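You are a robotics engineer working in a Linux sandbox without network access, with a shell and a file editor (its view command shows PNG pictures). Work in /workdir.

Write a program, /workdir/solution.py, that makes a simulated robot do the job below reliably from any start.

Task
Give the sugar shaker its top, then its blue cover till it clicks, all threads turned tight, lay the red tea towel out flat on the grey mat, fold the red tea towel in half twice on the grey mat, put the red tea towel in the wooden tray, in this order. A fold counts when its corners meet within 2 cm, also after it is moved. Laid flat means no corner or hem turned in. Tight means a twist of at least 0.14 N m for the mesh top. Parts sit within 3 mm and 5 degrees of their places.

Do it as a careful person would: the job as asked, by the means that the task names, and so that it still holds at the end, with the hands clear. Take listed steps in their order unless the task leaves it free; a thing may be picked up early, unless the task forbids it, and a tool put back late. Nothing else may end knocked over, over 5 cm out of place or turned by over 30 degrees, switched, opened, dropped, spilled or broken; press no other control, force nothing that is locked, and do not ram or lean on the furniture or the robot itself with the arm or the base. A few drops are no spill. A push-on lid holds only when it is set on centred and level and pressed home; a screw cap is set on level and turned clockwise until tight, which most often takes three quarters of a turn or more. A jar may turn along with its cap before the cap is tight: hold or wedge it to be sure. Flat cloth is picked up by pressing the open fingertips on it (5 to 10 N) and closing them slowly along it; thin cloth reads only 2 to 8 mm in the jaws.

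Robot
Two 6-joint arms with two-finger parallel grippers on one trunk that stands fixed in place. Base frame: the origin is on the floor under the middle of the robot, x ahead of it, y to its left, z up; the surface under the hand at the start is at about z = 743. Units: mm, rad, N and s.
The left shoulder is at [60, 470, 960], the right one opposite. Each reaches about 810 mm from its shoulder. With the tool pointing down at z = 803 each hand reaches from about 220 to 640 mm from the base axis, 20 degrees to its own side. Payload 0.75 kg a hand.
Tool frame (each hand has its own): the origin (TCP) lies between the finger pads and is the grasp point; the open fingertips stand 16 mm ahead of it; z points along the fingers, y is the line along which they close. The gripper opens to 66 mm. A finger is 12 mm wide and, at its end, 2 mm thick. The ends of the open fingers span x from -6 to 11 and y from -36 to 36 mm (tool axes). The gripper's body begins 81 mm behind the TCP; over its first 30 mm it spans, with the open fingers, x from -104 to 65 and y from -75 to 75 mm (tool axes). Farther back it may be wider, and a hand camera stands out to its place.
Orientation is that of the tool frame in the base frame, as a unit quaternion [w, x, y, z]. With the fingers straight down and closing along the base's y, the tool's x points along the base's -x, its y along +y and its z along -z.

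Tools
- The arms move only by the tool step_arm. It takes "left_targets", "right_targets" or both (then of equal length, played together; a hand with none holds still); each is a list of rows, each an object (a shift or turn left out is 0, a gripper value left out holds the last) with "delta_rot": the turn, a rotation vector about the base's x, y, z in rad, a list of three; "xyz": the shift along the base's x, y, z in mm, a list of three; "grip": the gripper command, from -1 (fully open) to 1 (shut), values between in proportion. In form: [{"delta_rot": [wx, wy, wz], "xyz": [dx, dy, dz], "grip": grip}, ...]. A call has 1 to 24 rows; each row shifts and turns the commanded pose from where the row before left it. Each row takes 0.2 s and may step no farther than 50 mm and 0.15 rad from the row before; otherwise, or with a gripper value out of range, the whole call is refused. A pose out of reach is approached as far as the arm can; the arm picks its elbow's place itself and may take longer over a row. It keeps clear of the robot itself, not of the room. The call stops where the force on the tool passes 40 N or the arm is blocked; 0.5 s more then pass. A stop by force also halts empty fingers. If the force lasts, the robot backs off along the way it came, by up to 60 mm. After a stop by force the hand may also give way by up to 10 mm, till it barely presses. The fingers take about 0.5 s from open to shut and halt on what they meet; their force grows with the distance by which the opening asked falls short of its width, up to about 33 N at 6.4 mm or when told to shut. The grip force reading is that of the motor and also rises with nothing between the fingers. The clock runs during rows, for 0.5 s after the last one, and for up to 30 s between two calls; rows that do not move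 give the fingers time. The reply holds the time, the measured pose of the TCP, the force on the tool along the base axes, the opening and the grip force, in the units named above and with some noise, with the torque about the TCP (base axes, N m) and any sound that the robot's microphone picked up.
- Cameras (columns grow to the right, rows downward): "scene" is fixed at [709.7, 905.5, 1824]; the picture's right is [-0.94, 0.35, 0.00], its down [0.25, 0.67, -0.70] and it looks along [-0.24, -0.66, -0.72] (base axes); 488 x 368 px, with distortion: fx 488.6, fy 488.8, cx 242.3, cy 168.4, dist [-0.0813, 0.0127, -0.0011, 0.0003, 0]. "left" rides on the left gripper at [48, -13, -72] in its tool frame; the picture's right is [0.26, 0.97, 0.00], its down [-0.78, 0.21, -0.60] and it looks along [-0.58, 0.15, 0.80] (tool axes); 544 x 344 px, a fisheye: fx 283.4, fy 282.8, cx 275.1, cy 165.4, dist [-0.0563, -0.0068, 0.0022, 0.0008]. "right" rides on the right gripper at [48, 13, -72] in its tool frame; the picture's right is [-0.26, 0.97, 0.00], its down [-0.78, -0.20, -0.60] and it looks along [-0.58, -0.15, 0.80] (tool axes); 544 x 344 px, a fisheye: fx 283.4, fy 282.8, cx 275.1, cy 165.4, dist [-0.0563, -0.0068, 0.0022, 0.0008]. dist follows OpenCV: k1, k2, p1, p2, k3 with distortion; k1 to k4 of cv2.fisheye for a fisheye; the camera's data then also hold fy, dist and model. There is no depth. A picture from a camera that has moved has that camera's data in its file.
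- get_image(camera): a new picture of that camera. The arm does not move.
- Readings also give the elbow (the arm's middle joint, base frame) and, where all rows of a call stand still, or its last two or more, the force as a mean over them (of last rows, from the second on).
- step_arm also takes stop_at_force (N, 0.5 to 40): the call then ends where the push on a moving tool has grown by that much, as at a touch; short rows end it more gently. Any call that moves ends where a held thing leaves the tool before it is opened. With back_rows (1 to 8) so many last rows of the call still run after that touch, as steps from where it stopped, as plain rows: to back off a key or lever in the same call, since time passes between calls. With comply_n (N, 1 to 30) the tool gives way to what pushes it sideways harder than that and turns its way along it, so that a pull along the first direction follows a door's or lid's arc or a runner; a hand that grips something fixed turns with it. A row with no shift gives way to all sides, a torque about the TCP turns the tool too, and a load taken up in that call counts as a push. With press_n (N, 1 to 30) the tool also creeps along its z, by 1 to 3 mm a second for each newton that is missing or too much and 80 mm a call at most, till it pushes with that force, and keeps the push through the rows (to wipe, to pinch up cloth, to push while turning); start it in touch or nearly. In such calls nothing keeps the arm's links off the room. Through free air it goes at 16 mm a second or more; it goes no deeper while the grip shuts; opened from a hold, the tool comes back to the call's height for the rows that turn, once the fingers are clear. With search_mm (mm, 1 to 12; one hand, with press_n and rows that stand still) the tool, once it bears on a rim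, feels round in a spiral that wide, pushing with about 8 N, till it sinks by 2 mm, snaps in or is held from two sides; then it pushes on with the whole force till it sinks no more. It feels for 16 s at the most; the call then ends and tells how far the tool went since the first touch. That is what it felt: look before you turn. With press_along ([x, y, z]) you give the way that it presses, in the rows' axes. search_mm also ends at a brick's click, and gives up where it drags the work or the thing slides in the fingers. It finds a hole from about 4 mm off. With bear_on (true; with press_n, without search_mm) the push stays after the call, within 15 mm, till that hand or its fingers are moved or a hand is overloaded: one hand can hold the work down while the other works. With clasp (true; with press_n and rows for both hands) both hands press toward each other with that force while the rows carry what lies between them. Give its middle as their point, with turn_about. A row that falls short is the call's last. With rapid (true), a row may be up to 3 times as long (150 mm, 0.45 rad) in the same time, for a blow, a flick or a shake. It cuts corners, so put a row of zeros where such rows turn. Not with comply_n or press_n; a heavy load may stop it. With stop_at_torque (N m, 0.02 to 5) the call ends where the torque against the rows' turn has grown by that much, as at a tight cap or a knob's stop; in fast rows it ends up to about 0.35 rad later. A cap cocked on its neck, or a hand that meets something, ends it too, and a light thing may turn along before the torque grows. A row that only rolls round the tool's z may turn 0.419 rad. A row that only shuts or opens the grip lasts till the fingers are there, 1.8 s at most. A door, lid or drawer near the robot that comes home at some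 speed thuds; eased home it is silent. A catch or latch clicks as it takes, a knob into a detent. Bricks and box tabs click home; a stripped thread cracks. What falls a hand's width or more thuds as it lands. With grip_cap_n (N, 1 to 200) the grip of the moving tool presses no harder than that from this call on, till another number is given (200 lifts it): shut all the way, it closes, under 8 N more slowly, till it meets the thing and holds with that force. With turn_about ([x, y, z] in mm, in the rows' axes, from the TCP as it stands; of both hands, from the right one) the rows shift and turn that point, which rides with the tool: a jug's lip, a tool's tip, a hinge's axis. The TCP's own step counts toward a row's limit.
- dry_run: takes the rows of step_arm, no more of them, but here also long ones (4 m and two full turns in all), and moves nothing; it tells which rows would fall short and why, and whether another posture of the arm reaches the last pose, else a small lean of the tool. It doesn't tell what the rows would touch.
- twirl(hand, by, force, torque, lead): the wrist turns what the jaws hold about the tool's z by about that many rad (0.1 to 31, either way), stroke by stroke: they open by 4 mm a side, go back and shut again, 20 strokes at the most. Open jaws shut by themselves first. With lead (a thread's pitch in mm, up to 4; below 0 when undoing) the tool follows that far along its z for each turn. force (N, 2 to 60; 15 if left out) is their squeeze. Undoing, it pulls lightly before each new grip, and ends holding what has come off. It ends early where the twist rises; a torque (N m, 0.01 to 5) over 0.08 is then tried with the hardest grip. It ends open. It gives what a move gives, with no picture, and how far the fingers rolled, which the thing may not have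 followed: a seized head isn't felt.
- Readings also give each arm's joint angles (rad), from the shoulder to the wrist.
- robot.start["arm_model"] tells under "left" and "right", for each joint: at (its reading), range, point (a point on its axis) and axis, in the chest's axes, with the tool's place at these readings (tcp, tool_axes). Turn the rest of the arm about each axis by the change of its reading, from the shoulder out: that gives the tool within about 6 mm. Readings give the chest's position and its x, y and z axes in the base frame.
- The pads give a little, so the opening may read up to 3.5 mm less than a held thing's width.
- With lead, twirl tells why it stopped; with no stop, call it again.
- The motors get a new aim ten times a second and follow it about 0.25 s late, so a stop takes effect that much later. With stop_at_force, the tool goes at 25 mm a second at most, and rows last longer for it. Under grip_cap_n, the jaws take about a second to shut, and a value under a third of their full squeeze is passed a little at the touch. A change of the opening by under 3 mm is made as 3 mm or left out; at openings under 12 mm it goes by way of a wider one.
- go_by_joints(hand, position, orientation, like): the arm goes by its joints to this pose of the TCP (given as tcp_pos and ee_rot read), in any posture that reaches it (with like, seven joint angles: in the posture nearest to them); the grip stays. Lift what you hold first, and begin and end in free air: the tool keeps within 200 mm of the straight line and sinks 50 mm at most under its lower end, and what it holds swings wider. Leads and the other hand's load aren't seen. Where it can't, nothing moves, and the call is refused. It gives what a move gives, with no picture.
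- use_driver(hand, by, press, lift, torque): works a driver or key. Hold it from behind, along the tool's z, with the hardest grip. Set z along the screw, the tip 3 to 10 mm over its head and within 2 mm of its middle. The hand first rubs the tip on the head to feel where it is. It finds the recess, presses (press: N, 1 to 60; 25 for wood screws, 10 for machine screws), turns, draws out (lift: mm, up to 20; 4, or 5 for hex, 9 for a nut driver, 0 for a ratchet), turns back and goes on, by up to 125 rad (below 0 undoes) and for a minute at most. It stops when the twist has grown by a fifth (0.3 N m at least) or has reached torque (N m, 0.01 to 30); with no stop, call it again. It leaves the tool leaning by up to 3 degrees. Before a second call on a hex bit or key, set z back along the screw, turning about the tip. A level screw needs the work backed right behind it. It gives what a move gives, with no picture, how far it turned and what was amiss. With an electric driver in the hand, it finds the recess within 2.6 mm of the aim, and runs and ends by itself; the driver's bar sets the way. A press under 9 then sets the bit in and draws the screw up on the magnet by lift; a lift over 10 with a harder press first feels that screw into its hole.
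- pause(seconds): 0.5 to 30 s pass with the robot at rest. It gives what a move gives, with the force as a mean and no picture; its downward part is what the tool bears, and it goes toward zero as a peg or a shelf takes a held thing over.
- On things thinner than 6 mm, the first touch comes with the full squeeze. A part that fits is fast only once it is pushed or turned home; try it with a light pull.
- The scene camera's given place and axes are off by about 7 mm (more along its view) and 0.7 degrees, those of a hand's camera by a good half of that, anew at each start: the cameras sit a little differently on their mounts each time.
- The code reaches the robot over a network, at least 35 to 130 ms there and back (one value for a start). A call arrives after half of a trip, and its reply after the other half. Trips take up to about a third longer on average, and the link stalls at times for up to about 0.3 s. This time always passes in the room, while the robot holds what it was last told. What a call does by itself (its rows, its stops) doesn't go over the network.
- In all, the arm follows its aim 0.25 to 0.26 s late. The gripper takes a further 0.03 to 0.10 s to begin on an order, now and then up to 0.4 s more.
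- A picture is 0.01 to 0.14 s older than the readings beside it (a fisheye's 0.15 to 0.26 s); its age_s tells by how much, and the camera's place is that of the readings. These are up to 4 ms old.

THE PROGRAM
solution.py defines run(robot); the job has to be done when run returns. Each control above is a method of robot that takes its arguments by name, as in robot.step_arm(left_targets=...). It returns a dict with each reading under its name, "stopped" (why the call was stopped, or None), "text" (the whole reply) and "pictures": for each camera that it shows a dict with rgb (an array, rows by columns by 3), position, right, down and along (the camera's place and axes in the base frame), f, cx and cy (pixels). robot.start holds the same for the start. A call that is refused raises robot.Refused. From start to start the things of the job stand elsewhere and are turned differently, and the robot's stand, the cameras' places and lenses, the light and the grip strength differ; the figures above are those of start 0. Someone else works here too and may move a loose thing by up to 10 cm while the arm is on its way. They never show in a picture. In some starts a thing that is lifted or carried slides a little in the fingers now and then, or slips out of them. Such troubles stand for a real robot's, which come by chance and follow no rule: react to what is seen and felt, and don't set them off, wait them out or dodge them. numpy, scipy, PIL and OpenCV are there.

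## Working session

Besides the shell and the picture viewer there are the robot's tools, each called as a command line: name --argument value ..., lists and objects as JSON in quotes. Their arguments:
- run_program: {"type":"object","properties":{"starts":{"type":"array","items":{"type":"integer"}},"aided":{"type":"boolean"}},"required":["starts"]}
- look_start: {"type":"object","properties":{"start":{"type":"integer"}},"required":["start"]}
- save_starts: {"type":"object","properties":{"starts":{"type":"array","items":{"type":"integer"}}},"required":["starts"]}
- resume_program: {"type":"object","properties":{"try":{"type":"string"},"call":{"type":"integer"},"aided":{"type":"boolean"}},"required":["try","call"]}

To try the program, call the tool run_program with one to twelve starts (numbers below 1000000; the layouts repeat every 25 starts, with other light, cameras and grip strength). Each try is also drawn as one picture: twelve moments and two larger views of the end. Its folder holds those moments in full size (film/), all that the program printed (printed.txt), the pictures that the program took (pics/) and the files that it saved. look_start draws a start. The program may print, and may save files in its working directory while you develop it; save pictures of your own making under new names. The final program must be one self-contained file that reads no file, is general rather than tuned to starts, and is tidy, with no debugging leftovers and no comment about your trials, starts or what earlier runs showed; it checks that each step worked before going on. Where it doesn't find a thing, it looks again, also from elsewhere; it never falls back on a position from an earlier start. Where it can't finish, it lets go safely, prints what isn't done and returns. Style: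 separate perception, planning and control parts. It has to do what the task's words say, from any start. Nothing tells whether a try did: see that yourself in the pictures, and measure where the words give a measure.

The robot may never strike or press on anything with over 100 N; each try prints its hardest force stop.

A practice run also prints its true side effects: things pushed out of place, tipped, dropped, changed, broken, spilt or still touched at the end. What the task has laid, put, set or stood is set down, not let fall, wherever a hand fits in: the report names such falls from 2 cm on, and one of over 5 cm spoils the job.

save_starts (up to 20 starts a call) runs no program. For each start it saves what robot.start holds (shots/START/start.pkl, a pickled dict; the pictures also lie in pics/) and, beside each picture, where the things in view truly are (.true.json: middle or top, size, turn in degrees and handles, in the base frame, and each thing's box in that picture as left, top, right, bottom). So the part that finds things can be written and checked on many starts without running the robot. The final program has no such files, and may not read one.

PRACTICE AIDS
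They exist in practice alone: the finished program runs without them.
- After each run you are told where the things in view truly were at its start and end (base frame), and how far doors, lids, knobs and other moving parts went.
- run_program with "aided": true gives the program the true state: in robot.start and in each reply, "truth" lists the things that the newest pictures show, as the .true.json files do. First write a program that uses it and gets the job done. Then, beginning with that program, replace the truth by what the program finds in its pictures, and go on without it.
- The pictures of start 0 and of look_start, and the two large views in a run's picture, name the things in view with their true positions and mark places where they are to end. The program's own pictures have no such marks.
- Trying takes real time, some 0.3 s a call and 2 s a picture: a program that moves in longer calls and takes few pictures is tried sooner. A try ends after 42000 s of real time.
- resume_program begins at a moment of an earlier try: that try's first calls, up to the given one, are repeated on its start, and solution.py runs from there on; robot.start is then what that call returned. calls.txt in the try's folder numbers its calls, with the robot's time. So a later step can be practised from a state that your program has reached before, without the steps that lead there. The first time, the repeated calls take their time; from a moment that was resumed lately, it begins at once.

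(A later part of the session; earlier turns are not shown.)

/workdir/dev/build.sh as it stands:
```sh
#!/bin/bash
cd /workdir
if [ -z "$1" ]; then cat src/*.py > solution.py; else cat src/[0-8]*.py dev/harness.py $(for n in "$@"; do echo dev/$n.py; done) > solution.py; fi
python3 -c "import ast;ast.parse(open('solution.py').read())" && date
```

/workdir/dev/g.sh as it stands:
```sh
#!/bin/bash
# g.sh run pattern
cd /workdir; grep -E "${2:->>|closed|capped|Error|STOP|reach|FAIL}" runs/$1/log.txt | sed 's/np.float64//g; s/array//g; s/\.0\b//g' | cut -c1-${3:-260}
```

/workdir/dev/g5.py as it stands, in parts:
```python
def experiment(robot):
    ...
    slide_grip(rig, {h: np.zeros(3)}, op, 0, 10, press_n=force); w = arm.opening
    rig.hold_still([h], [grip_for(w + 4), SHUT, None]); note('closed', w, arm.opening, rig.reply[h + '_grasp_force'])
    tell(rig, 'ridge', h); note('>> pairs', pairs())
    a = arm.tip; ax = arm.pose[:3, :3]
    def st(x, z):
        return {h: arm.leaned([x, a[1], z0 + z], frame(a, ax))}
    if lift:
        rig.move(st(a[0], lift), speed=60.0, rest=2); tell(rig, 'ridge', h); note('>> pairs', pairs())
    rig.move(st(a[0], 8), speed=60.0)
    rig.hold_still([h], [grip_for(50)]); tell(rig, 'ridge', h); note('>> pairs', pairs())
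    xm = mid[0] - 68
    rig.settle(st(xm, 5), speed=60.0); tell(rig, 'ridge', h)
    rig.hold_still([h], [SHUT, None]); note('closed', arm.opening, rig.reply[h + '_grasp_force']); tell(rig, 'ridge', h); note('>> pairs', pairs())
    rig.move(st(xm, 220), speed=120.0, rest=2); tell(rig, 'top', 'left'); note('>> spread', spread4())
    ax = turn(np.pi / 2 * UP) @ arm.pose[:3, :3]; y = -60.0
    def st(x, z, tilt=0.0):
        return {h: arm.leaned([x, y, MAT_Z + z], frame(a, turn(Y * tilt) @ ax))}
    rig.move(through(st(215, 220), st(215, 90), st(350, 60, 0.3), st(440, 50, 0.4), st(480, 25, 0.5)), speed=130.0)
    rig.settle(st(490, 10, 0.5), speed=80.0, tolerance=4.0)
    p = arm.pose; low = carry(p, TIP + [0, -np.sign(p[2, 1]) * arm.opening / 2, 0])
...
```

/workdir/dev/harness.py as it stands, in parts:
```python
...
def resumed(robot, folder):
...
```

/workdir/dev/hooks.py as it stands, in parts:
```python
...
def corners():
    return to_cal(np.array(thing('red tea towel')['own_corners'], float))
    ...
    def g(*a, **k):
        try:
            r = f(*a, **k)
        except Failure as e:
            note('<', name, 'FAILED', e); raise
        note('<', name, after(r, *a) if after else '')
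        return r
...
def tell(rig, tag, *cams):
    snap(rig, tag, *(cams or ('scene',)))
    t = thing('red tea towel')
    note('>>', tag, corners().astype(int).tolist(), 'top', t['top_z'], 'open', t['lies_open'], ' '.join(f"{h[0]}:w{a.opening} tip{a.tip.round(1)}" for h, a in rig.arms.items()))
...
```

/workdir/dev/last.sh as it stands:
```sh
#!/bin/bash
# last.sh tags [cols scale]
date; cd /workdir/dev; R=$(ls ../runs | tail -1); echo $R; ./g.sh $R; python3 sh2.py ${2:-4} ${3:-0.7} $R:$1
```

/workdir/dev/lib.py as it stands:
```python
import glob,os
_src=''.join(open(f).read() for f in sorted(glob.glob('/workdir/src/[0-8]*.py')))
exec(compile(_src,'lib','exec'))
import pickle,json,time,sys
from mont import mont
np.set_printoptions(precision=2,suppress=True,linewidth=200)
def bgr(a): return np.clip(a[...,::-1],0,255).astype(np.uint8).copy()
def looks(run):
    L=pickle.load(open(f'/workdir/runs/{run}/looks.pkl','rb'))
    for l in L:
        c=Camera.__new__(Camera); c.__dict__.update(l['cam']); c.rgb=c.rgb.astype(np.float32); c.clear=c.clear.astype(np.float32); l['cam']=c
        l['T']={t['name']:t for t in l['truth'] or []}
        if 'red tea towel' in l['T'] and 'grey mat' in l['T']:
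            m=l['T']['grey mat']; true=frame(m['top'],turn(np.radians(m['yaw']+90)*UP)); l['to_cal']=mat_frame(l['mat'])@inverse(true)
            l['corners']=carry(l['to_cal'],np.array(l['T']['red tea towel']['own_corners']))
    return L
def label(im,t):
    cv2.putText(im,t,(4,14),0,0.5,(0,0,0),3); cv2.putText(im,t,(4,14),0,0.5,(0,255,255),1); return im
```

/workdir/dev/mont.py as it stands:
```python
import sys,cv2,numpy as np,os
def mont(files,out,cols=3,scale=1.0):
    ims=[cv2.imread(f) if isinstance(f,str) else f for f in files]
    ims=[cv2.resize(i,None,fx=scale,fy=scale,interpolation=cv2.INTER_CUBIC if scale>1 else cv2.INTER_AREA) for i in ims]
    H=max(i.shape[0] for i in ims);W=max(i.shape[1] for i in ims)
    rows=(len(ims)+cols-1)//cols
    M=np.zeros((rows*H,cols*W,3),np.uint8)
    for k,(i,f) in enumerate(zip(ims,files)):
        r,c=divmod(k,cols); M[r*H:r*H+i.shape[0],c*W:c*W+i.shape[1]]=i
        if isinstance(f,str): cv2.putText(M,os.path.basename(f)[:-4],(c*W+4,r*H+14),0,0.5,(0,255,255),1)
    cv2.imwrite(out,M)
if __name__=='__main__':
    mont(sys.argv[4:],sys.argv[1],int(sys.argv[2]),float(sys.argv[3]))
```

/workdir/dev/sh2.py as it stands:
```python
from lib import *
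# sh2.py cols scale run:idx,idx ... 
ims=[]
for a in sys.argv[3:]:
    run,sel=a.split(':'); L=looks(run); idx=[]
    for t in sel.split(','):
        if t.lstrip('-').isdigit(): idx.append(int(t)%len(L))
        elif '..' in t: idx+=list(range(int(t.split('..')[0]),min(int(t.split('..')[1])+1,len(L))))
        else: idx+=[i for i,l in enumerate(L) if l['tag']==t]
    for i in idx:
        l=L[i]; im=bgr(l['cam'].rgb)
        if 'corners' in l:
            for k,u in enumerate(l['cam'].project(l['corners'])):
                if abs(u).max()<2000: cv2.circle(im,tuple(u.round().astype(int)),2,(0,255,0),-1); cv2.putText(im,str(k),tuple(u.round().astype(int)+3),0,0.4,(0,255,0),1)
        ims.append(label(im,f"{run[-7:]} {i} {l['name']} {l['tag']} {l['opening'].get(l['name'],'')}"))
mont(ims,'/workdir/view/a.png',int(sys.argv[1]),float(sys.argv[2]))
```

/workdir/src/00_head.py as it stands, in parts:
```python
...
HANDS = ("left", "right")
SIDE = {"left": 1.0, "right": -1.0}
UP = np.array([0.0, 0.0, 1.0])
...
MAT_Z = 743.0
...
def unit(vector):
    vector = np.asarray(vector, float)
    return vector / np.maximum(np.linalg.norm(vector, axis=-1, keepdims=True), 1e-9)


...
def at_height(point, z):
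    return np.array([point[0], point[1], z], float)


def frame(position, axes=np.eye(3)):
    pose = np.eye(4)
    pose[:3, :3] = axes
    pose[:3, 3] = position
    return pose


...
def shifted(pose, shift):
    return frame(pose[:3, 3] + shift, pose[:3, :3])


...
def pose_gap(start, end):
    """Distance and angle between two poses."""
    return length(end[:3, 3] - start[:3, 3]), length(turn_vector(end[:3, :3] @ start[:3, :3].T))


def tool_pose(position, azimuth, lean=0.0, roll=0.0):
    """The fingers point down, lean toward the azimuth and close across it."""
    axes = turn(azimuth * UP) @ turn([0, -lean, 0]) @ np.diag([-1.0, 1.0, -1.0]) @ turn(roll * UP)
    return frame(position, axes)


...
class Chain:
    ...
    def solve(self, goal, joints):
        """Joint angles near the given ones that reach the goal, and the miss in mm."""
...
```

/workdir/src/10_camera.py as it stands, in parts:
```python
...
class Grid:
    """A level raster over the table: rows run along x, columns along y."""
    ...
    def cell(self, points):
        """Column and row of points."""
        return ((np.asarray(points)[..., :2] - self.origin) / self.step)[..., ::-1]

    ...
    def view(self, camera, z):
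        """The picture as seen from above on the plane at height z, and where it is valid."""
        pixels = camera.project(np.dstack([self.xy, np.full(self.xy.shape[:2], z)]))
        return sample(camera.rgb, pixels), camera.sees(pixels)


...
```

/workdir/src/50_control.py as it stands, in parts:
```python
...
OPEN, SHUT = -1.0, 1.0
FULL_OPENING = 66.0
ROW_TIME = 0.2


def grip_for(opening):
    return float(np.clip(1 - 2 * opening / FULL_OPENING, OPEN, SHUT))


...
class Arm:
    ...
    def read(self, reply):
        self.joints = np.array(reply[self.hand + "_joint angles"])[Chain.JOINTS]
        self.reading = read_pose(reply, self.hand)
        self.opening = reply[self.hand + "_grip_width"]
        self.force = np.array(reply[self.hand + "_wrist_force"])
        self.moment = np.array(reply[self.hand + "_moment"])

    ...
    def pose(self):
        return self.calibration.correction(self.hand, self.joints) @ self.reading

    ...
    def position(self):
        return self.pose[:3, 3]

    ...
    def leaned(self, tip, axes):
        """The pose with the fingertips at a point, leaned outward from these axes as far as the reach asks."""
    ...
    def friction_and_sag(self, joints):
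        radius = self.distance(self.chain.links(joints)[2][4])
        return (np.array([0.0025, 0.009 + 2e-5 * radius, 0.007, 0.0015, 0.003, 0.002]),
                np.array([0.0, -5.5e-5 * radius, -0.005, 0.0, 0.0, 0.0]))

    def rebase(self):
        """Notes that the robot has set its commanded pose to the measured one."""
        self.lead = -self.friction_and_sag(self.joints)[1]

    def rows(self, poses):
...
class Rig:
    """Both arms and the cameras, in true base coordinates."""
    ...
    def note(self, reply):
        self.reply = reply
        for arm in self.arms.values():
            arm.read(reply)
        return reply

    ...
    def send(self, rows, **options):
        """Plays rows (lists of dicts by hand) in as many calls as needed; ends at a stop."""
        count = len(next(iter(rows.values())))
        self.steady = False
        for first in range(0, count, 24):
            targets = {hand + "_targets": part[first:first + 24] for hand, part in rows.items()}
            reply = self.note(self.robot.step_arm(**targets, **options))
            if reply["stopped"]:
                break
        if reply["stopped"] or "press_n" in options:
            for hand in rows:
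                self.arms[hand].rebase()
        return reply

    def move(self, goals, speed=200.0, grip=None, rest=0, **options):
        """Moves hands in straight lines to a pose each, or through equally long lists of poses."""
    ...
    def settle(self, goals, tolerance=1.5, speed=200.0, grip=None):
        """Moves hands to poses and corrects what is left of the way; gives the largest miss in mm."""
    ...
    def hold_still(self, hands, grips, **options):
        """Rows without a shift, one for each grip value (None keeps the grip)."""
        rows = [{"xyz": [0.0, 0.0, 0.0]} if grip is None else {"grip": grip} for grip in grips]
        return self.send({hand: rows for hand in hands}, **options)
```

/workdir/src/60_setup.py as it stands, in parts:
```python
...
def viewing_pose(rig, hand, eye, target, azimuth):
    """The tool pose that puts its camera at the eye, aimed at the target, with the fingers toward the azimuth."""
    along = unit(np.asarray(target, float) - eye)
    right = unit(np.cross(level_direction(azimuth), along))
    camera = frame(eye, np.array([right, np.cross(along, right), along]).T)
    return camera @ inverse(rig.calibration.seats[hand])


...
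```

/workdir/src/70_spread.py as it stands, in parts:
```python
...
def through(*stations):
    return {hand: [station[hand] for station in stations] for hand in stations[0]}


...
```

```bash
cd /workdir; dev/last.sh ridge,top,placed 4 0.7
```

```text
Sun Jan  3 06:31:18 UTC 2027
024_start1
[2 285s] >> start [[442, 248, 747], [437, 250, 744], [444, -164, 750], [440, -163, 757]] top 757 open 0.51 l:w65.6 tip[292.2 211.3 929. ] r:w66 tip[ 292.1 -116.1  929.6]
[5 289s] >> ridge [[442, 248, 747], [437, 250, 744], [444, -164, 750], [440, -163, 757]] top 757 open 0.51 l:w61.6 tip[330.2 157.9 858.9] r:w62 tip[317.5  43.6 759.2]
[8 295s]    . step_arm {'press_n': 8} [12] 33.9s r p[324.5, 32.2, 760.7] F[2.3, 4.6, 5.5] M[-0.12, 0.07, 0.01] w5.6 g0.1 stopped in row 9 (right hand): the held thing left the tool; the commanded pose is now the measured one STOP:stopped in row 9 (right hand):
[9 302s] closed 5.6 0 0.6
[11 303s] >> ridge [[424, 237, 748], [420, 243, 744], [417, -149, 750], [414, -147, 757]] top 774 open 0.46 l:w61.6 tip[329.9 158.8 858.3] r:w0 tip[318.2  45.1 746.4]
[11 303s] >> pairs ([4, -6, 4], [-3, 2, 7])
[13 304s] >> ridge [[424, 237, 748], [420, 243, 744], [417, -149, 750], [414, -148, 757]] top 778 open 0.46 l:w61.6 tip[329.9 158.8 858.3] r:w0 tip[321.4  51.4 784.3]
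[13 304s] >> pairs ([4, -6, 4], [-3, 1, 7])
[17 308s] >> ridge [[424, 237, 748], [420, 243, 744], [417, -149, 750], [414, -148, 757]] top 779 open 0.46 l:w61.6 tip[329.9 158.7 858.3] r:w50.4 tip[319.9  46.6 757.1]
[17 308s] >> pairs ([4, -6, 4], [-3, 1, 7])
[20 312s] >> ridge [[424, 243, 749], [420, 247, 744], [412, -154, 750], [410, -151, 757]] top 783 open 0.45 l:w61.6 tip[329.9 158.7 858.3] r:w50.4 tip[373.6  44.7 751.7]
[21 318s] closed 2.4 3.4
[23 319s] >> ridge [[424, 242, 749], [420, 247, 744], [411, -151, 750], [408, -148, 757]] top 774 open 0.46 l:w61.6 tip[329.9 158.7 858.3] r:w2.4 tip[374.3  46.3 752.3]
[23 319s] >> pairs ([4, -5, 5], [-3, 3, 7])
[25 322s] >> top [[417, 33, 754], [397, 57, 744], [350, 67, 744], [355, 57, 758]] top 975 open 0.13 l:w61.6 tip[329.9 158.7 858.3] r:w2.4 tip[372.4  43.5 961.5]
[25 322s] >> spread 75.4
[31 335s] >> placed [[273, -48, 746], [243, -74, 745], [269, -117, 743], [286, -78, 744]] top 788 open 0.28 l:w61.6 tip[329.9 158.7 858.3] r:w23.6 tip[497.9 -62.9 834.6]
[31 335s] >> spread 69.3
```

View /workdir/view/a.png

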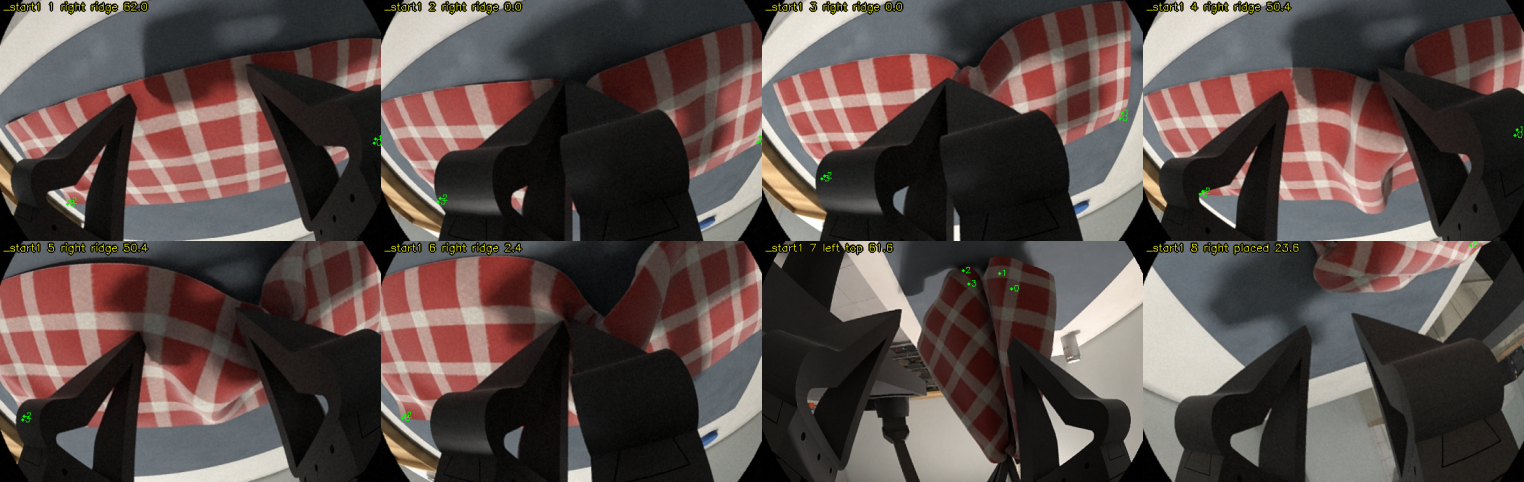

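```bash
cd /workdir; python3 - <<'E'
p='src/50_control.py'; s=open(p).read()
s=s.replace('''        return (np.array([0.0025, 0.009 + 2e-5 * radius, 0.007, 0.0015, 0.003, 0.002]),
                np.array([0.0, -5.5e-5 * radius, -0.005, 0.0, 0.0, 0.0]))''','''        return (np.array([0.0025, 0.008 + 2.3e-5 * radius, 0.007, 0.0015, 0.003, 0.002]),
                np.array([0.0, 0.004 - 3.7e-5 * radius, -0.005, 0.0, 0.0, 0.0]))''')
s=s.replace('''    def rebase(self):
        """Notes that the robot has set its commanded pose to the measured one."""
        self.lead = -self.friction_and_sag(self.joints)[1]
''','''    def rebase(self, push):
        """Notes that the robot has set its commanded pose this far beyond the measured one."""
        command = self.chain.solve(shifted(self.chain.pose(self.joints), push), self.joints)[0]
        self.lead = command - self.joints - self.friction_and_sag(self.joints)[1]
''')
s=s.replace('''        if reply["stopped"] or "press_n" in options:
            for hand in rows:
                self.arms[hand].rebase()
''','''        for arm in (self.arms[hand] for hand in rows):
            if reply["stopped"]:
                arm.rebase(np.zeros(3))
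            elif "press_n" in options:
                arm.rebase(PRESS_LEAD * unit(options.get("press_along", arm.reading[:3, 2])))
''')
s=s.replace("ROW_TIME = 0.2\n","ROW_TIME = 0.2\nPRESS_LEAD = 10.0\n")
open(p,'w').write(s)
E
cat > dev/m2.py <<'E'
def experiment(robot):
    rig = Rig(robot); arms = rig.arms
    for k, (x, lean) in enumerate(((480, 0.0), (330, 0.0), (520, 0.3))):
        place = {'left': [x, 170, 0], 'right': [x, -120, 0]}
        P = {h: tool_pose(at_height(place[h], 790), -SIDE[h] * 0.6, lean) for h in HANDS}
        for mode in ('press', 'pressgrip', 'stop'):
            rig.settle(P, grip=OPEN)
            if mode == 'stop':
                for h in HANDS: r = rig.move({h: shifted(P[h], -70 * UP)}, speed=25.0, stop_at_force=6.0)
            else:
                rig.move({h: shifted(p, -25 * UP) for h, p in P.items()}, speed=60.0)
                rig.hold_still(HANDS, [None] * 6, press_n=8.0)
                if mode == 'pressgrip': rig.hold_still(HANDS, [SHUT, None])
            z = {h: arms[h].position[2].round(1) for h in HANDS}
            G = {h: shifted(arms[h].pose, 25 * UP) for h in HANDS}
            rig.move(G, speed=60.0, rest=2)
            note('>>', k, mode, z, [(arms[h].position - G[h][:3, 3]).round(1).tolist() for h in HANDS], [round(pose_gap(arms[h].pose, G[h])[1], 3) for h in HANDS])
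E
dev/build.sh hooks m2
```

```text
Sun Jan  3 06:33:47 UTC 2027
```

run_program --starts '[1,2]' --aided true

```text
start 1: the program ran to its end; ended at 79 s after 52 calls; force stops 0; side effects: none; picture: runs/025_start1/film.png
truly, at the start (base frame, mm): shaker can middle [684.0, -273.0, 781.0], turned -67.0 degrees; mesh top middle [651.0, -395.0, 750.0], turned -125.0 degrees; blue cover middle [712.0, 243.0, 746.0], turned -71.0 degrees; red tea towel middle [428.0, 441.0, 762.0], its own corners [[390.0, 416.0, 742.0], [424.0, 328.0, 741.0], [496.0, 342.0, 770.0], [512.0, 543.0, 741.0]], 26% lying open; grey mat top [443.0, 40.0, 743.0], turned -90.0 degrees; linen tray top [411.0, -356.0, 745.0], turned -89.0 degrees; tea towel middle [68.0, 1048.0, 913.0], its own corners [[-46.0, 881.0, 911.0], [-41.0, 883.0, 913.0], [-43.0, 890.0, 914.0], [-42.0, 894.0, 916.0]], 26% lying open; wooden tray middle [411.0, -356.0, 752.0], turned -89.0 degrees
truly, at the end (base frame, mm): shaker can middle [684.0, -273.0, 781.0], turned -67.0 degrees; mesh top middle [651.0, -395.0, 750.0], turned -125.0 degrees; blue cover middle [712.0, 243.0, 746.0], turned -71.0 degrees; red tea towel middle [428.0, 441.0, 762.0], its own corners [[390.0, 416.0, 742.0], [424.0, 328.0, 741.0], [496.0, 342.0, 770.0], [512.0, 543.0, 741.0]], 26% lying open; grey mat top [443.0, 40.0, 743.0], turned -90.0 degrees; linen tray top [411.0, -356.0, 745.0], turned -89.0 degrees; wooden tray middle [411.0, -356.0, 752.0], turned -89.0 degrees

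start 2: the program ran to its end; ended at 78 s after 50 calls; force stops 0; side effects: none; picture: runs/025_start2/film.png
truly, at the start (base frame, mm): shaker can middle [715.0, -313.0, 781.0], turned -80.0 degrees; mesh top middle [632.0, -450.0, 750.0], turned -73.0 degrees; blue cover middle [704.0, 202.0, 746.0], turned -128.0 degrees; red tea towel middle [428.0, 341.0, 762.0], its own corners [[390.0, 315.0, 742.0], [424.0, 227.0, 741.0], [496.0, 242.0, 770.0], [512.0, 443.0, 741.0]], 26% lying open; grey mat top [443.0, -60.0, 743.0], turned -90.0 degrees; linen tray top [414.0, -475.0, 745.0], turned -89.0 degrees; wooden tray middle [414.0, -475.0, 752.0], turned -89.0 degrees; tea towel middle [68.0, 948.0, 913.0], its own corners [[-46.0, 781.0, 911.0], [-41.0, 783.0, 913.0], [-42.0, 790.0, 914.0], [-42.0, 794.0, 916.0]], 26% lying open
truly, at the end (base frame, mm): shaker can middle [715.0, -313.0, 781.0], turned -80.0 degrees; mesh top middle [632.0, -450.0, 750.0], turned -73.0 degrees; blue cover middle [704.0, 202.0, 746.0], turned -128.0 degrees; red tea towel middle [428.0, 341.0, 762.0], its own corners [[390.0, 315.0, 742.0], [424.0, 227.0, 741.0], [496.0, 242.0, 770.0], [512.0, 443.0, 741.0]], 26% lying open; grey mat top [443.0, -60.0, 743.0], turned -90.0 degrees; linen tray top [414.0, -475.0, 745.0], turned -89.0 degrees; gingerbread leaflet middle [608.0, 289.0, 523.0], turned 0.0 degrees; wooden tray middle [414.0, -475.0, 752.0], turned -89.0 degrees
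```

```bash
cd /workdir; for r in 025_start1 025_start2; do dev/g.sh $r ">>|Error"; done
```

```text
[7 12s] >> 0 press {'left': (759.5), 'right': (759)} [[-1.8, 0.5, -0.7], [-1.9, -2.6, -7.1]] [(0.015), (0.018)]
[12 19s] >> 0 pressgrip {'left': (758.9), 'right': (758.3)} [[-10.7, -14.5, -1.1], [-8, 7.2, -1.9]] [(0.029), (0.018)]
[16 25s] >> 0 stop {'left': (789.2), 'right': (774)} [[3, -2, 4.6], [4.6, 3.3, 9.1]] [(0.015), (0.018)]
[22 33s] >> 1 press {'left': (759.3), 'right': (759.8)} [[0.8, 0, 2.7], [-1.2, -2.2, 1]] [(0.011), (0.014)]
[27 40s] >> 1 pressgrip {'left': (759.1), 'right': (758.8)} [[-6.2, -6.9, 4.4], [-8.9, 7.8, -1.7]] [(0.01), (0.014)]
[32 49s] >> 1 stop {'left': (759.4), 'right': (759.1)} [[2.7, -2, 3.4], [2.1, 2.2, 2.3]] [(0.006), (0.008)]
[38 58s] >> 2 press {'left': (764.1), 'right': (757.8)} [[1.6, -1.3, 8.5], [-0, -1.2, 2.2]] [(0.016), (0.004)]
[45 68s] >> 2 pressgrip {'left': (763.1), 'right': (757.7)} [[-6.6, -11, 4.2], [-9.4, 9.3, 1.6]] [(0.014), (0.02)]
[52 79s] >> 2 stop {'left': (764.7), 'right': (762.2)} [[3.2, -1.4, 3.4], [3.3, 2.6, 9.6]] [(0.008), (0.012)]
[5 10s] >> 0 press {'left': (760.9), 'right': (758.4)} [[-1.1, 0.9, -1.9], [1.6, 0.5, 0.2]] [(0.017), (0.013)]
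[11 18s] >> 0 pressgrip {'left': (759.6), 'right': (758.5)} [[11.4, 16.1, -2], [1.5, -6.3, -3.8]] [(0.031), (0.021)]
[18 28s] >> 0 stop {'left': (761.3), 'right': (774.9)} [[2.3, -1.5, 4.6], [3.1, 2.6, 9.1]] [(0.008), (0.015)]
[23 36s] >> 1 press {'left': (761.2), 'right': (758.4)} [[-0.1, 0.8, 1.7], [1.5, 2.5, 2.3]] [(0.018), (0.016)]
[28 43s] >> 1 pressgrip {'left': (760.3), 'right': (758.3)} [[4.6, 7.1, 3.6], [0.2, -4.2, -1.5]] [(0.016), (0.014)]
[35 54s] >> 1 stop {'left': (761.2), 'right': (758.9)} [[1.9, -2.6, 1.5], [1.8, 2.3, 3.1]] [(0.006), (0.01)]
[40 62s] >> 2 press {'left': (764), 'right': (762.9)} [[0.7, -0.1, 5.7], [-0.8, 1.1, 2.6]] [(0.015), (0.01)]
[45 69s] >> 2 pressgrip {'left': (762.1), 'right': (762.3)} [[1.5, -0.3, 6.3], [8.5, -10.3, 4.6]] [(0.006), (0.016)]
[50 78s] >> 2 stop {'left': (764.5), 'right': (763)} [[1.9, -1.3, 3.3], [3.8, 2.4, 5.2]] [(0.006), (0.012)]
```

```bash
cd /workdir; python3 - <<'E'
p='dev/g5.py'; s=open(p).read()
s=s.replace('''    rig.move(st(a[0], 8), speed=60.0)
    rig.hold_still([h], [grip_for(50)]); tell''','''    rig.hold_still([h], [grip_for(46)]); tell''')
s=s.replace("rig.settle(st(xm, 5), speed=60.0)","rig.settle(through(st(xm, max(lift, 8)), st(xm, 5)), speed=60.0)")
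s=s.replace("return {h: arm.leaned([x, a[1], z0 + z], frame(a, ax))}","return {h: arm.leaned([x, mid[1], z0 + z], frame(a, ax))}")
open(p,'w').write(s)
E
echo "62 8 108 18" > dev/variant; dev/build.sh hooks g5
```

```text
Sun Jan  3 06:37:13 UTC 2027
```

resume_program --try "014_start1" --call 174 --aided true

```text
start 1: the program ran to its end; ended at 335 s after 34 calls; force stops 0; side effects: none; picture: runs/026_start1/film.png
truly, at the start (base frame, mm): shaker can middle [684.0, -273.0, 781.0], turned -67.0 degrees; mesh top middle [651.0, -395.0, 750.0], turned -125.0 degrees; blue cover middle [712.0, 243.0, 746.0], turned -71.0 degrees; red tea towel middle [428.0, 441.0, 762.0], its own corners [[390.0, 416.0, 742.0], [424.0, 328.0, 741.0], [496.0, 342.0, 770.0], [512.0, 543.0, 741.0]], 26% lying open; grey mat top [443.0, 40.0, 743.0], turned -90.0 degrees; linen tray top [411.0, -356.0, 745.0], turned -89.0 degrees; tea towel middle [68.0, 1048.0, 913.0], its own corners [[-46.0, 881.0, 911.0], [-41.0, 883.0, 913.0], [-43.0, 890.0, 914.0], [-42.0, 894.0, 916.0]], 26% lying open; wooden tray middle [411.0, -356.0, 752.0], turned -89.0 degrees
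truly, at the end (base frame, mm): shaker can middle [684.0, -273.0, 781.0], turned -67.0 degrees; mesh top middle [651.0, -395.0, 750.0], turned -125.0 degrees; blue cover middle [712.0, 243.0, 746.0], turned -71.0 degrees; red tea towel middle [411.0, -59.0, 749.0], its own corners [[311.0, 2.0, 747.0], [305.0, -2.0, 745.0], [306.0, -5.0, 744.0], [316.0, -26.0, 744.0]], 25% lying open; grey mat top [443.0, 40.0, 743.0], turned -90.0 degrees; linen tray top [411.0, -356.0, 745.0], turned -89.0 degrees; wooden tray middle [411.0, -356.0, 752.0], turned -89.0 degrees
```

```bash
cd /workdir; dev/last.sh ridge,top,placed 4 0.7
```

```text
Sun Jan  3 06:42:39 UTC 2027
026_start1
[2 285s] >> start [[442, 248, 747], [437, 250, 744], [444, -164, 750], [440, -163, 757]] top 757 open 0.51 l:w65.6 tip[292.2 211.3 929. ] r:w66 tip[ 292.1 -116.1  929.6]
[5 289s] >> ridge [[442, 248, 747], [437, 250, 744], [444, -164, 750], [440, -163, 757]] top 757 open 0.51 l:w61.6 tip[330.5 157.  860.1] r:w62 tip[333.1  43.3 759.5]
[9 302s] closed 4 4 30.2
[11 304s] >> ridge [[435, 242, 747], [430, 244, 744], [432, -151, 750], [429, -149, 757]] top 762 open 0.48 l:w61.6 tip[330.5 157.1 860. ] r:w4 tip[336.1  44.4 746.5]
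[11 304s] >> pairs ([5, -2, 3], [-3, 2, 7])
[13 305s] >> ridge [[432, 235, 747], [427, 237, 744], [432, -151, 750], [429, -150, 757]] top 774 open 0.47 l:w61.6 tip[330.5 157.1 860. ] r:w4 tip[333.   36.6 759.3]
[13 305s] >> pairs ([5, -2, 3], [-3, 1, 7])
[16 308s] >> ridge [[432, 235, 747], [428, 237, 744], [432, -151, 750], [429, -150, 757]] top 775 open 0.47 l:w61.6 tip[330.5 157.1 860. ] r:w45.6 tip[333.1  36.7 758.5]
[16 308s] >> pairs ([4, -2, 3], [-3, 1, 7])
[20 313s] >> ridge [[432, 235, 747], [428, 237, 744], [432, -151, 750], [429, -150, 757]] top 775 open 0.47 l:w61.6 tip[330.5 157.1 860. ] r:w45.6 tip[373.7  41.7 751.5]
[21 314s] closed 4 30.2
[23 315s] >> ridge [[427, 220, 747], [423, 223, 744], [420, -136, 749], [417, -132, 756]] top 787 open 0.43 l:w61.6 tip[330.5 157.1 860. ] r:w4 tip[374.5  42.6 752.3]
[23 315s] >> pairs ([4, -3, 3], [-3, 4, 7])
[25 318s] >> top [[424, 82, 777], [425, 65, 771], [433, 53, 775], [430, 31, 778]] top 986 open 0.07 l:w61.6 tip[330.5 157.1 860. ] r:w4 tip[374.3  44.6 959.9]
[25 318s] >> spread 51.3
[34 335s] >> placed [[312, 6, 747], [306, 2, 745], [307, 0, 744], [318, -20, 744]] top 768 open 0.25 l:w61.6 tip[330.5 157.3 859.7] r:w24 tip[497.  -62.3 827.2]
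[34 335s] >> spread 28.6
```

View /workdir/view/a.png

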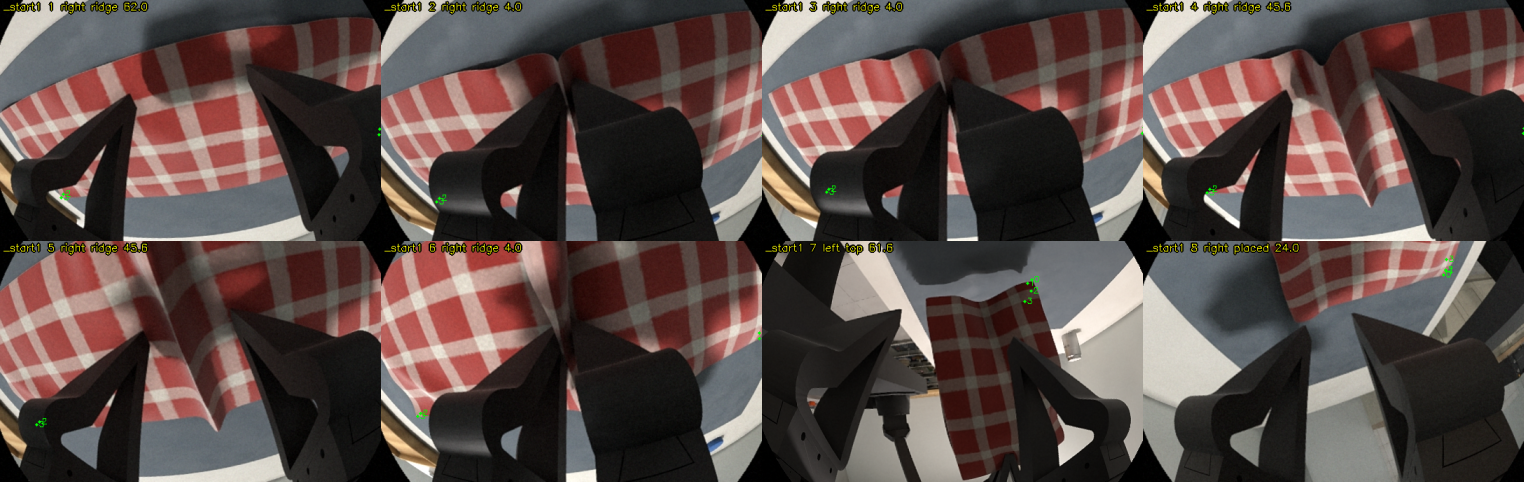

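```bash
cd /workdir; cat > dev/g6.py <<'E'
def experiment(robot):
    rig = resumed(robot, '009_start1'); note('variant', V)
    tell(rig, 'start'); c = corners()
    X, Y = np.eye(3)[:2]; arms = rig.arms; h = 'right'; arm = arms[h]
    k = at_height(c[3], MAT_Z)
    def watch():
        rig.move({h: viewing_pose(rig, h, k + [-60, -110, 85], k + [-20, 10, 10], 1.1)}, grip=OPEN, rest=3); tell(rig, 'corner', h)
    watch()
    inward = unit([-1, 1, 0])
    for force, sweep in ((6.0, 0.0), (6.0, 25.0)):
        pose = arm.leaned(k + (5 + sweep) * inward + 4 * UP, tool_pose(k, 0.6))
        rig.move({h: shifted(pose, 50 * UP)}, grip=SHUT)
        rig.settle({h: shifted(pose, 15 * UP)}, tolerance=2.0, speed=120.0)
        rig.move({h: pose}, speed=60.0)
        rig.hold_still([h], [None] * 4, press_n=force, press_along=[0, 0, -1]); tell(rig, 'pressed', h)
        if sweep: rig.send({h: [{'xyz': (-6 * inward).tolist()}] * 7}, press_n=2.0, press_along=[0, 0, -1])
        rig.move({h: shifted(arm.pose, 50 * UP)})
        watch()
E
dev/build.sh hooks g6
```

```text
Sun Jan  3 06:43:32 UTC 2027
```

resume_program --try "009_start1" --call 142 --aided true

```text
start 1: the program ran to its end; ended at 275 s after 23 calls; force stops 0; side effects: none; picture: runs/027_start1/film.png
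truly, at the start (base frame, mm): shaker can middle [684.0, -273.0, 781.0], turned -67.0 degrees; mesh top middle [651.0, -395.0, 750.0], turned -125.0 degrees; blue cover middle [712.0, 243.0, 746.0], turned -71.0 degrees; red tea towel middle [428.0, 441.0, 762.0], its own corners [[390.0, 416.0, 742.0], [424.0, 328.0, 741.0], [496.0, 342.0, 770.0], [512.0, 543.0, 741.0]], 26% lying open; grey mat top [443.0, 40.0, 743.0], turned -90.0 degrees; linen tray top [411.0, -356.0, 745.0], turned -89.0 degrees; tea towel middle [68.0, 1048.0, 913.0], its own corners [[-46.0, 881.0, 911.0], [-41.0, 883.0, 913.0], [-43.0, 890.0, 914.0], [-42.0, 894.0, 916.0]], 26% lying open; wooden tray middle [411.0, -356.0, 752.0], turned -89.0 degrees
truly, at the end (base frame, mm): shaker can middle [684.0, -273.0, 781.0], turned -67.0 degrees; mesh top middle [651.0, -395.0, 750.0], turned -125.0 degrees; blue cover middle [712.0, 243.0, 746.0], turned -71.0 degrees; red tea towel middle [455.0, 10.0, 744.0], its own corners [[590.0, 216.0, 747.0], [312.0, 212.0, 744.0], [311.0, -193.0, 744.0], [594.0, -195.0, 757.0]], 98% lying open; grey mat top [443.0, 40.0, 743.0], turned -90.0 degrees; linen tray top [411.0, -356.0, 745.0], turned -89.0 degrees; wooden tray middle [411.0, -356.0, 752.0], turned -89.0 degrees
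```

```bash
cd /workdir; dev/last.sh corner,pressed 3 0.9
```

```text
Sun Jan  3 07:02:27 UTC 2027
027_start1
[2 247s] >> start [[576, 247, 747], [311, 241, 744], [292, -154, 744], [574, -163, 755]] top 757 open 0.97 l:w65.6 tip[292.7 210.7 930.3] r:w66 tip[ 293.2 -116.4  930.8]
[4 250s] >> corner [[576, 247, 747], [311, 241, 744], [292, -154, 744], [574, -163, 755]] top 757 open 0.97 l:w65.6 tip[292.8 210.7 930.3] r:w66 tip[ 530.5 -199.8  761.3]
[10 257s] >> pressed [[576, 247, 747], [311, 241, 744], [292, -154, 744], [579, -163, 743]] top 757 open 0.97 l:w65.6 tip[292.9 210.7 930.3] r:w0 tip[ 572.8 -159.4  746.2]
[13 261s] >> corner [[576, 247, 747], [311, 241, 744], [292, -154, 744], [575, -164, 752]] top 757 open 0.97 l:w65.6 tip[292.9 210.7 930.3] r:w66 tip[ 534.4 -199.7  767.9]
[19 268s] >> pressed [[575, 246, 747], [311, 241, 744], [292, -155, 744], [572, -162, 757]] top 757 open 0.97 l:w65.6 tip[292.9 210.7 930.3] r:w0 tip[ 554.6 -140.2  746.2]
[23 274s] >> corner [[587, 226, 747], [309, 216, 744], [316, -188, 744], [599, -184, 757]] top 757 open 0.98 l:w65.6 tip[292.9 210.7 930.3] r:w66 tip[ 532.3 -197.9  768.9]
```

View /workdir/view/a.png

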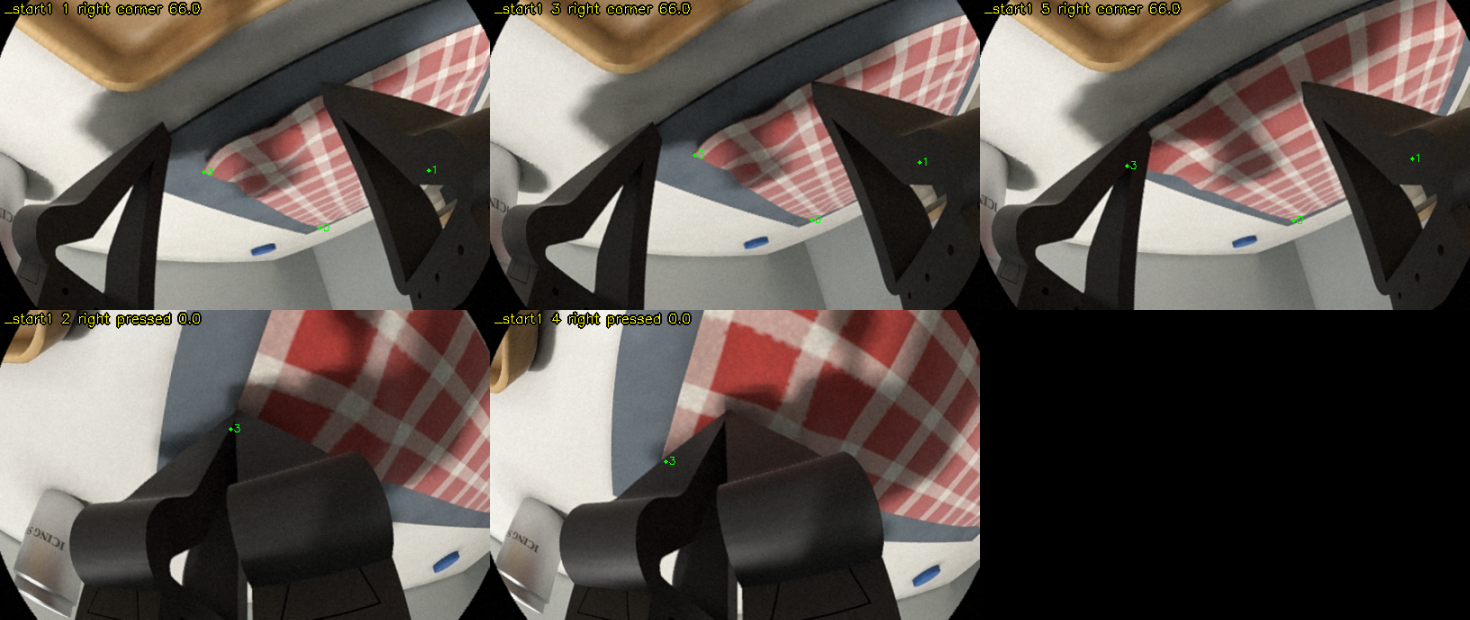

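```bash
cd /workdir/dev; python3 - <<'E'
from lib import *
ims=[]
for run in ('009_start1','009_start4','009_start2'):
    L=looks(run); idx=[i for i,l in enumerate(L) if l['tag']=='survey']
    sel={'009_start1':[idx[2],idx[6]],'009_start4':[idx[4],idx[6]],'009_start2':[idx[2]]}[run]
    for i in sel:
        m=L[i]['mat']; g=Grid((m[0]-200,m[0]+180,m[1]-250,m[1]+250),0.95)
        a,va=g.view(L[i]['cam'],745); b,vb=g.view(L[i+1]['cam'],745)
        w=((g.xy[...,1]>m[1])&va)|~vb; im=bgr(np.where(w[...,None],a,b)*1.2)
        if 'corners' in L[i]:
            for k,u in enumerate(g.cell(L[i]['corners'])): cv2.circle(im,tuple(u.round().astype(int)),3,(0,255,0),-1); cv2.putText(im,str(k),tuple(u.round().astype(int)+3),0,0.5,(0,255,0),1)
        ims.append(label(im,f'{run} {i}'))
mont(ims,'/workdir/view/a.png',3,1.0)
E
```

```text
(no output)
```

View /workdir/view/a.png

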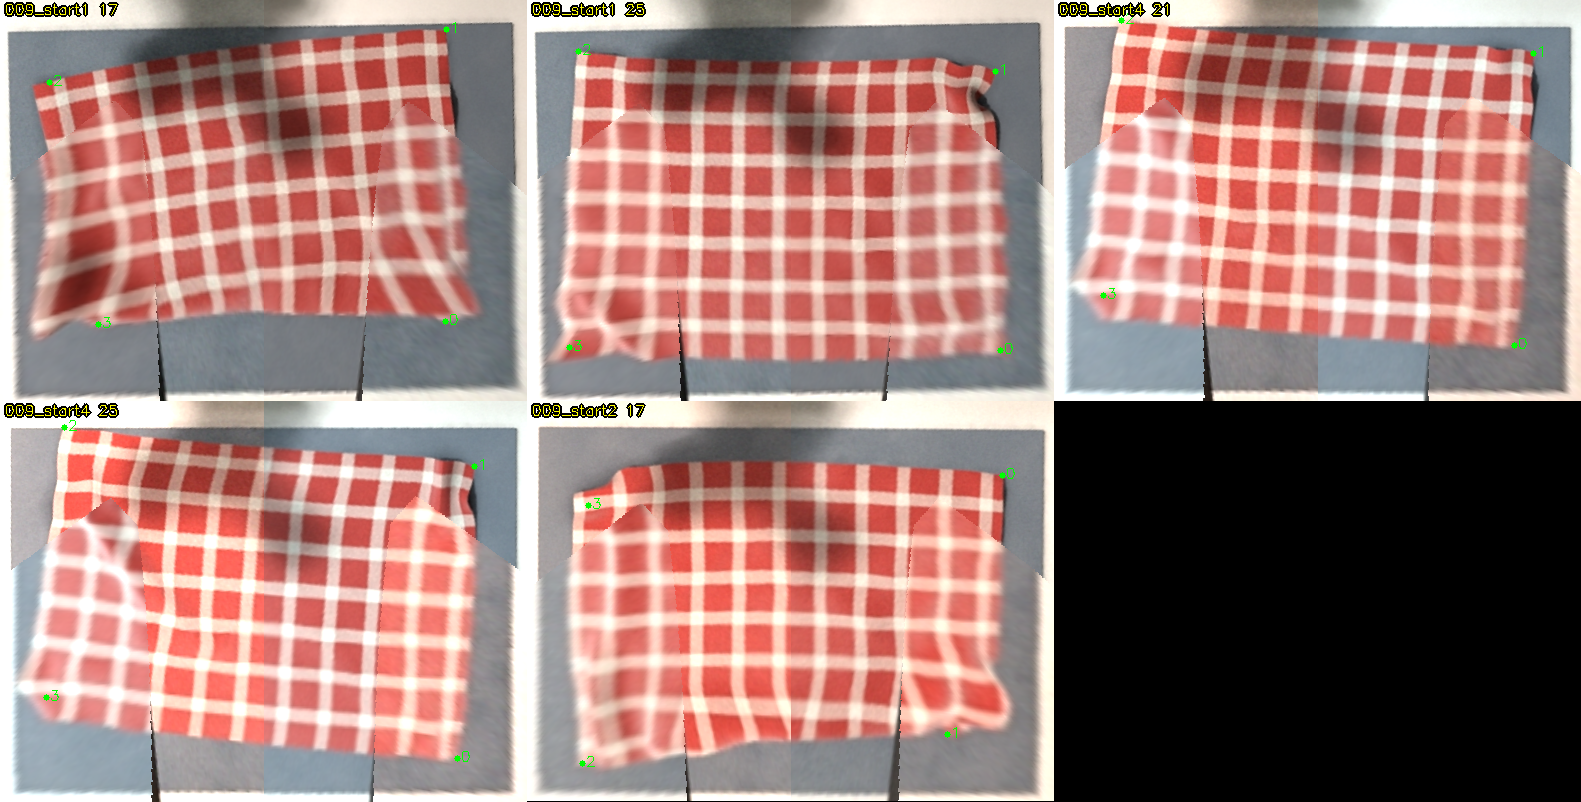

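```bash
cd /workdir; for r in 009_start1 009_start4 009_start2; do dev/g.sh $r "< |SURVEY|FAIL" 210 | grep -v sheet; done
```

```text
[37 48s] < pinch left aim [386. 376. 745.] lean 0.00 l:w4.4 tip[387.2 377.  745. ]
[52 72s] < catch_lowest_corner span 303 l:w4 tip[ 390.4    1.1 1308.1] r:w2 tip[ 407.2   41.7 1027.5] d [[128, 45, 255, 315], [194, 301, 59, 36]]
[69 94s] < catch_lowest_corner span 406 l:w2 tip[453.  -18.2 929.6] r:w2 tip[ 390.1   -0.3 1309.6] d [[82, 26, 217, 361], [344, 410, 175, 32]]
[73 104s] < lay_diagonal 
[76 108s] SURVEY 68772 [443.6 251.5] 131.2 hems 3  own [[544, 124, 744], [324, 266, 744], [480, -64, 745], [325, -178, 744]] top 777 open 0.58
[83 123s] < pinch left aim [521.5 120.  745. ] lean 0.00 l:w3.6 tip[522.7 116.2 745.3]
[92 137s] < pinch right aim [ 311.5 -134.   745. ] lean 0.00 l:w3.6 tip[522.8 116.2 745.2] r:w4.8 tip[ 314.2 -132.8  747.3]
[96 148s] < lay_flat 
[99 153s] SURVEY 104056 [279.7 430. ] 38.8 hems 5  own [[551, 211, 744], [274, 217, 744], [317, -161, 747], [548, -119, 744]] top 777 open 0.8
[107 171s] < pinch left aim [284.  192.7 745. ] lean 0.00 l:w3.2 tip[285.5 190.3 745.5]
[114 188s] < pinch FAILED the fingers closed beside the towel
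[114 188s] FAIL the fingers closed beside the towel
[119 197s] SURVEY 105080 [277.5 433.9] 33.4 hems 5  own [[535, 219, 744], [258, 208, 743], [301, -163, 744], [548, -114, 745]] top 775 open 0.81
[126 213s] < pinch left aim [274.  184.8 745. ] lean 0.00 l:w4 tip[275.8 183.5 745.8]
[135 232s] < pinch right aim [ 314.  -137.2  745. ] lean 0.00 l:w4 tip[275.8 183.5 745.8] r:w3.6 tip[ 314.3 -135.3  746.5]
[139 243s] < lay_flat 
[142 246s] SURVEY 118628 [437.  294.6] 24.4 hems 8  own [[579, 237, 747], [314, 237, 744], [288, -159, 744], [569, -173, 755]] top 757 open 0.97
[38 54s] < pinch left aim [398. 260. 745.] lean 0.00 l:w3.5 tip[398.5 259.7 744.3]
[53 78s] < catch_lowest_corner span 412 l:w2.9 tip[ 389.2   -1.  1308.9] r:w2 tip[350.7  36.8 918.8] d [[221, 35, 339, 416], [204, 395, 143, 29]]
[70 100s] < catch_lowest_corner span 408 l:w1.8 tip[466.8 -40.8 929.9] r:w1.8 tip[ 389.4   -0.2 1310.9] d [[137, 30, 165, 375], [315, 415, 232, 25]]
[74 110s] < lay_diagonal 
[77 113s] SURVEY 67224 [253.9 457.3] 143.4 hems 3  own [[541, 22, 756], [323, 166, 744], [525, -117, 745], [309, -292, 758]] top 777 open 0.56
[87 132s] < pinch left aim [515.2   3.5 745. ] lean 0.30 l:w2.9 tip[520.2  -3.1 747.9]
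[95 154s] < pinch right aim [ 349.2 -254.5  745. ] lean 0.00 l:w2.9 tip[520.2  -3.1 747.9] r:w6.2 tip[ 351.5 -252.7  745.3]
[99 165s] < lay_flat 
[102 168s] SURVEY 102020 [291.1 411.3] 49.7 hems 3  own [[549, 110, 744], [266, 122, 744], [339, -284, 744], [530, -242, 745]] top 777 open 0.84
[110 186s] < pinch left aim [275.9  95.  745. ] lean 0.00 l:w3.1 tip[277.1  91.7 745.9]
[117 197s] < pinch right aim [ 343.9 -237.   745. ] lean 0.00 l:w3.3 tip[277.2  91.4 745.9] r:w2.2 tip[ 345.  -237.4  744.8]
[121 208s] < lay_flat 
[124 210s] SURVEY 116548 [428.8 290.1] 24.4 hems 5  own [[571, 127, 744], [293, 145, 744], [262, -246, 744], [523, -263, 744]] top 753 open 0.97
[131 227s] < pinch left aim [298.  115.6 745. ] lean 0.00 l:w3.5 tip[298.7 112.5 746. ]
[138 238s] < pinch right aim [ 290.  -224.4  745. ] lean 0.00 l:w3.5 tip[298.8 111.9 745.9] r:w2.2 tip[ 290.5 -222.9  744.7]
[142 249s] < lay_flat 
[145 252s] SURVEY 115888 [426.1 291.3] 25 hems 7  own [[582, 124, 744], [305, 140, 744], [268, -249, 744], [524, -266, 744]] top 757 open 0.96
[37 53s] < pinch left aim [408. 276. 745.] lean 0.00 l:w4.1 tip[409.7 275.6 745.5]
[52 78s] < catch_lowest_corner span 349 l:w1.7 tip[ 391.1   -2.  1306.7] r:w2 tip[435.7  54.1 986.7] d [[249, 80, 241, 352], [112, 269, 101, 25]]
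[69 101s] < catch_lowest_corner span 424 l:w1.7 tip[464.8 -13.8 911.5] r:w2 tip[ 390.3    0.2 1311.3] d [[153, 20, 181, 387], [328, 425, 228, 21]]
[73 111s] < lay_diagonal 
[76 114s] SURVEY 67816 [448.5 255.5] 113.9 hems 6  own [[469, 54, 752], [332, 145, 744], [529, -154, 746], [284, -287, 744]] top 780 open 0.58
[83 127s] < pinch left aim [307.1 132.6 745. ] lean 0.00 l:w3.5 tip[308.4 130.8 748.1]
[91 143s] < pinch right aim [ 465.1 -147.4  745. ] lean 0.00 l:w2.9 tip[308.4 130.9 748.1] r:w2.6 tip[ 465.9 -146.4  745.2]
[95 153s] < lay_flat 
[98 156s] SURVEY 108112 [288.5 421.2] 37.2 hems 4  own [[312, 141, 744], [559, 90, 745], [588, -257, 744], [343, -253, 744]] top 765 open 0.87
[107 175s] < pinch left aim [320.  114.3 745. ] lean 0.00 l:w3.5 tip[320.7 111.5 746.2]
[114 190s] < pinch right aim [ 344.  -225.7  745. ] lean 0.00 l:w3.5 tip[320.7 111.6 746.2] r:w1.7 tip[ 345.9 -224.4  745.4]
[115 194s] < lay_flat FAILED the towel slipped out of the fingers
[115 194s] FAIL the towel slipped out of the fingers
[120 202s] SURVEY 71508 [441.1 234.1] 101.3 hems 0  own [[505, 260, 741], [566, 206, 741], [524, -94, 744], [417, 168, 744]] top 809 open 0.41
[133 228s] < pinch left aim [508. 268. 745.] lean 0.00 l:w3.8 tip[508.7 264.1 741.5]
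[147 251s] < catch_lowest_corner span 381 l:w3.5 tip[ 391.5    0.2 1309.6] r:w1.7 tip[359.   35.2 950.8] d [[9, 164, 385, 302], [355, 211, 27, 90]]
[164 273s] < catch_lowest_corner span 410 l:w2 tip[404.2 -26.7 921.6] r:w1.7 tip[ 391.9    0.4 1307.2] d [[38, 59, 370, 256], [415, 366, 26, 141]]
[168 282s] < lay_diagonal 
[171 285s] SURVEY 59752 [211.2 442.3] 128.1 hems 0  own [[308, 171, 747], [479, 50, 744], [347, -262, 754], [454, -135, 750]] top 780 open 0.49
```

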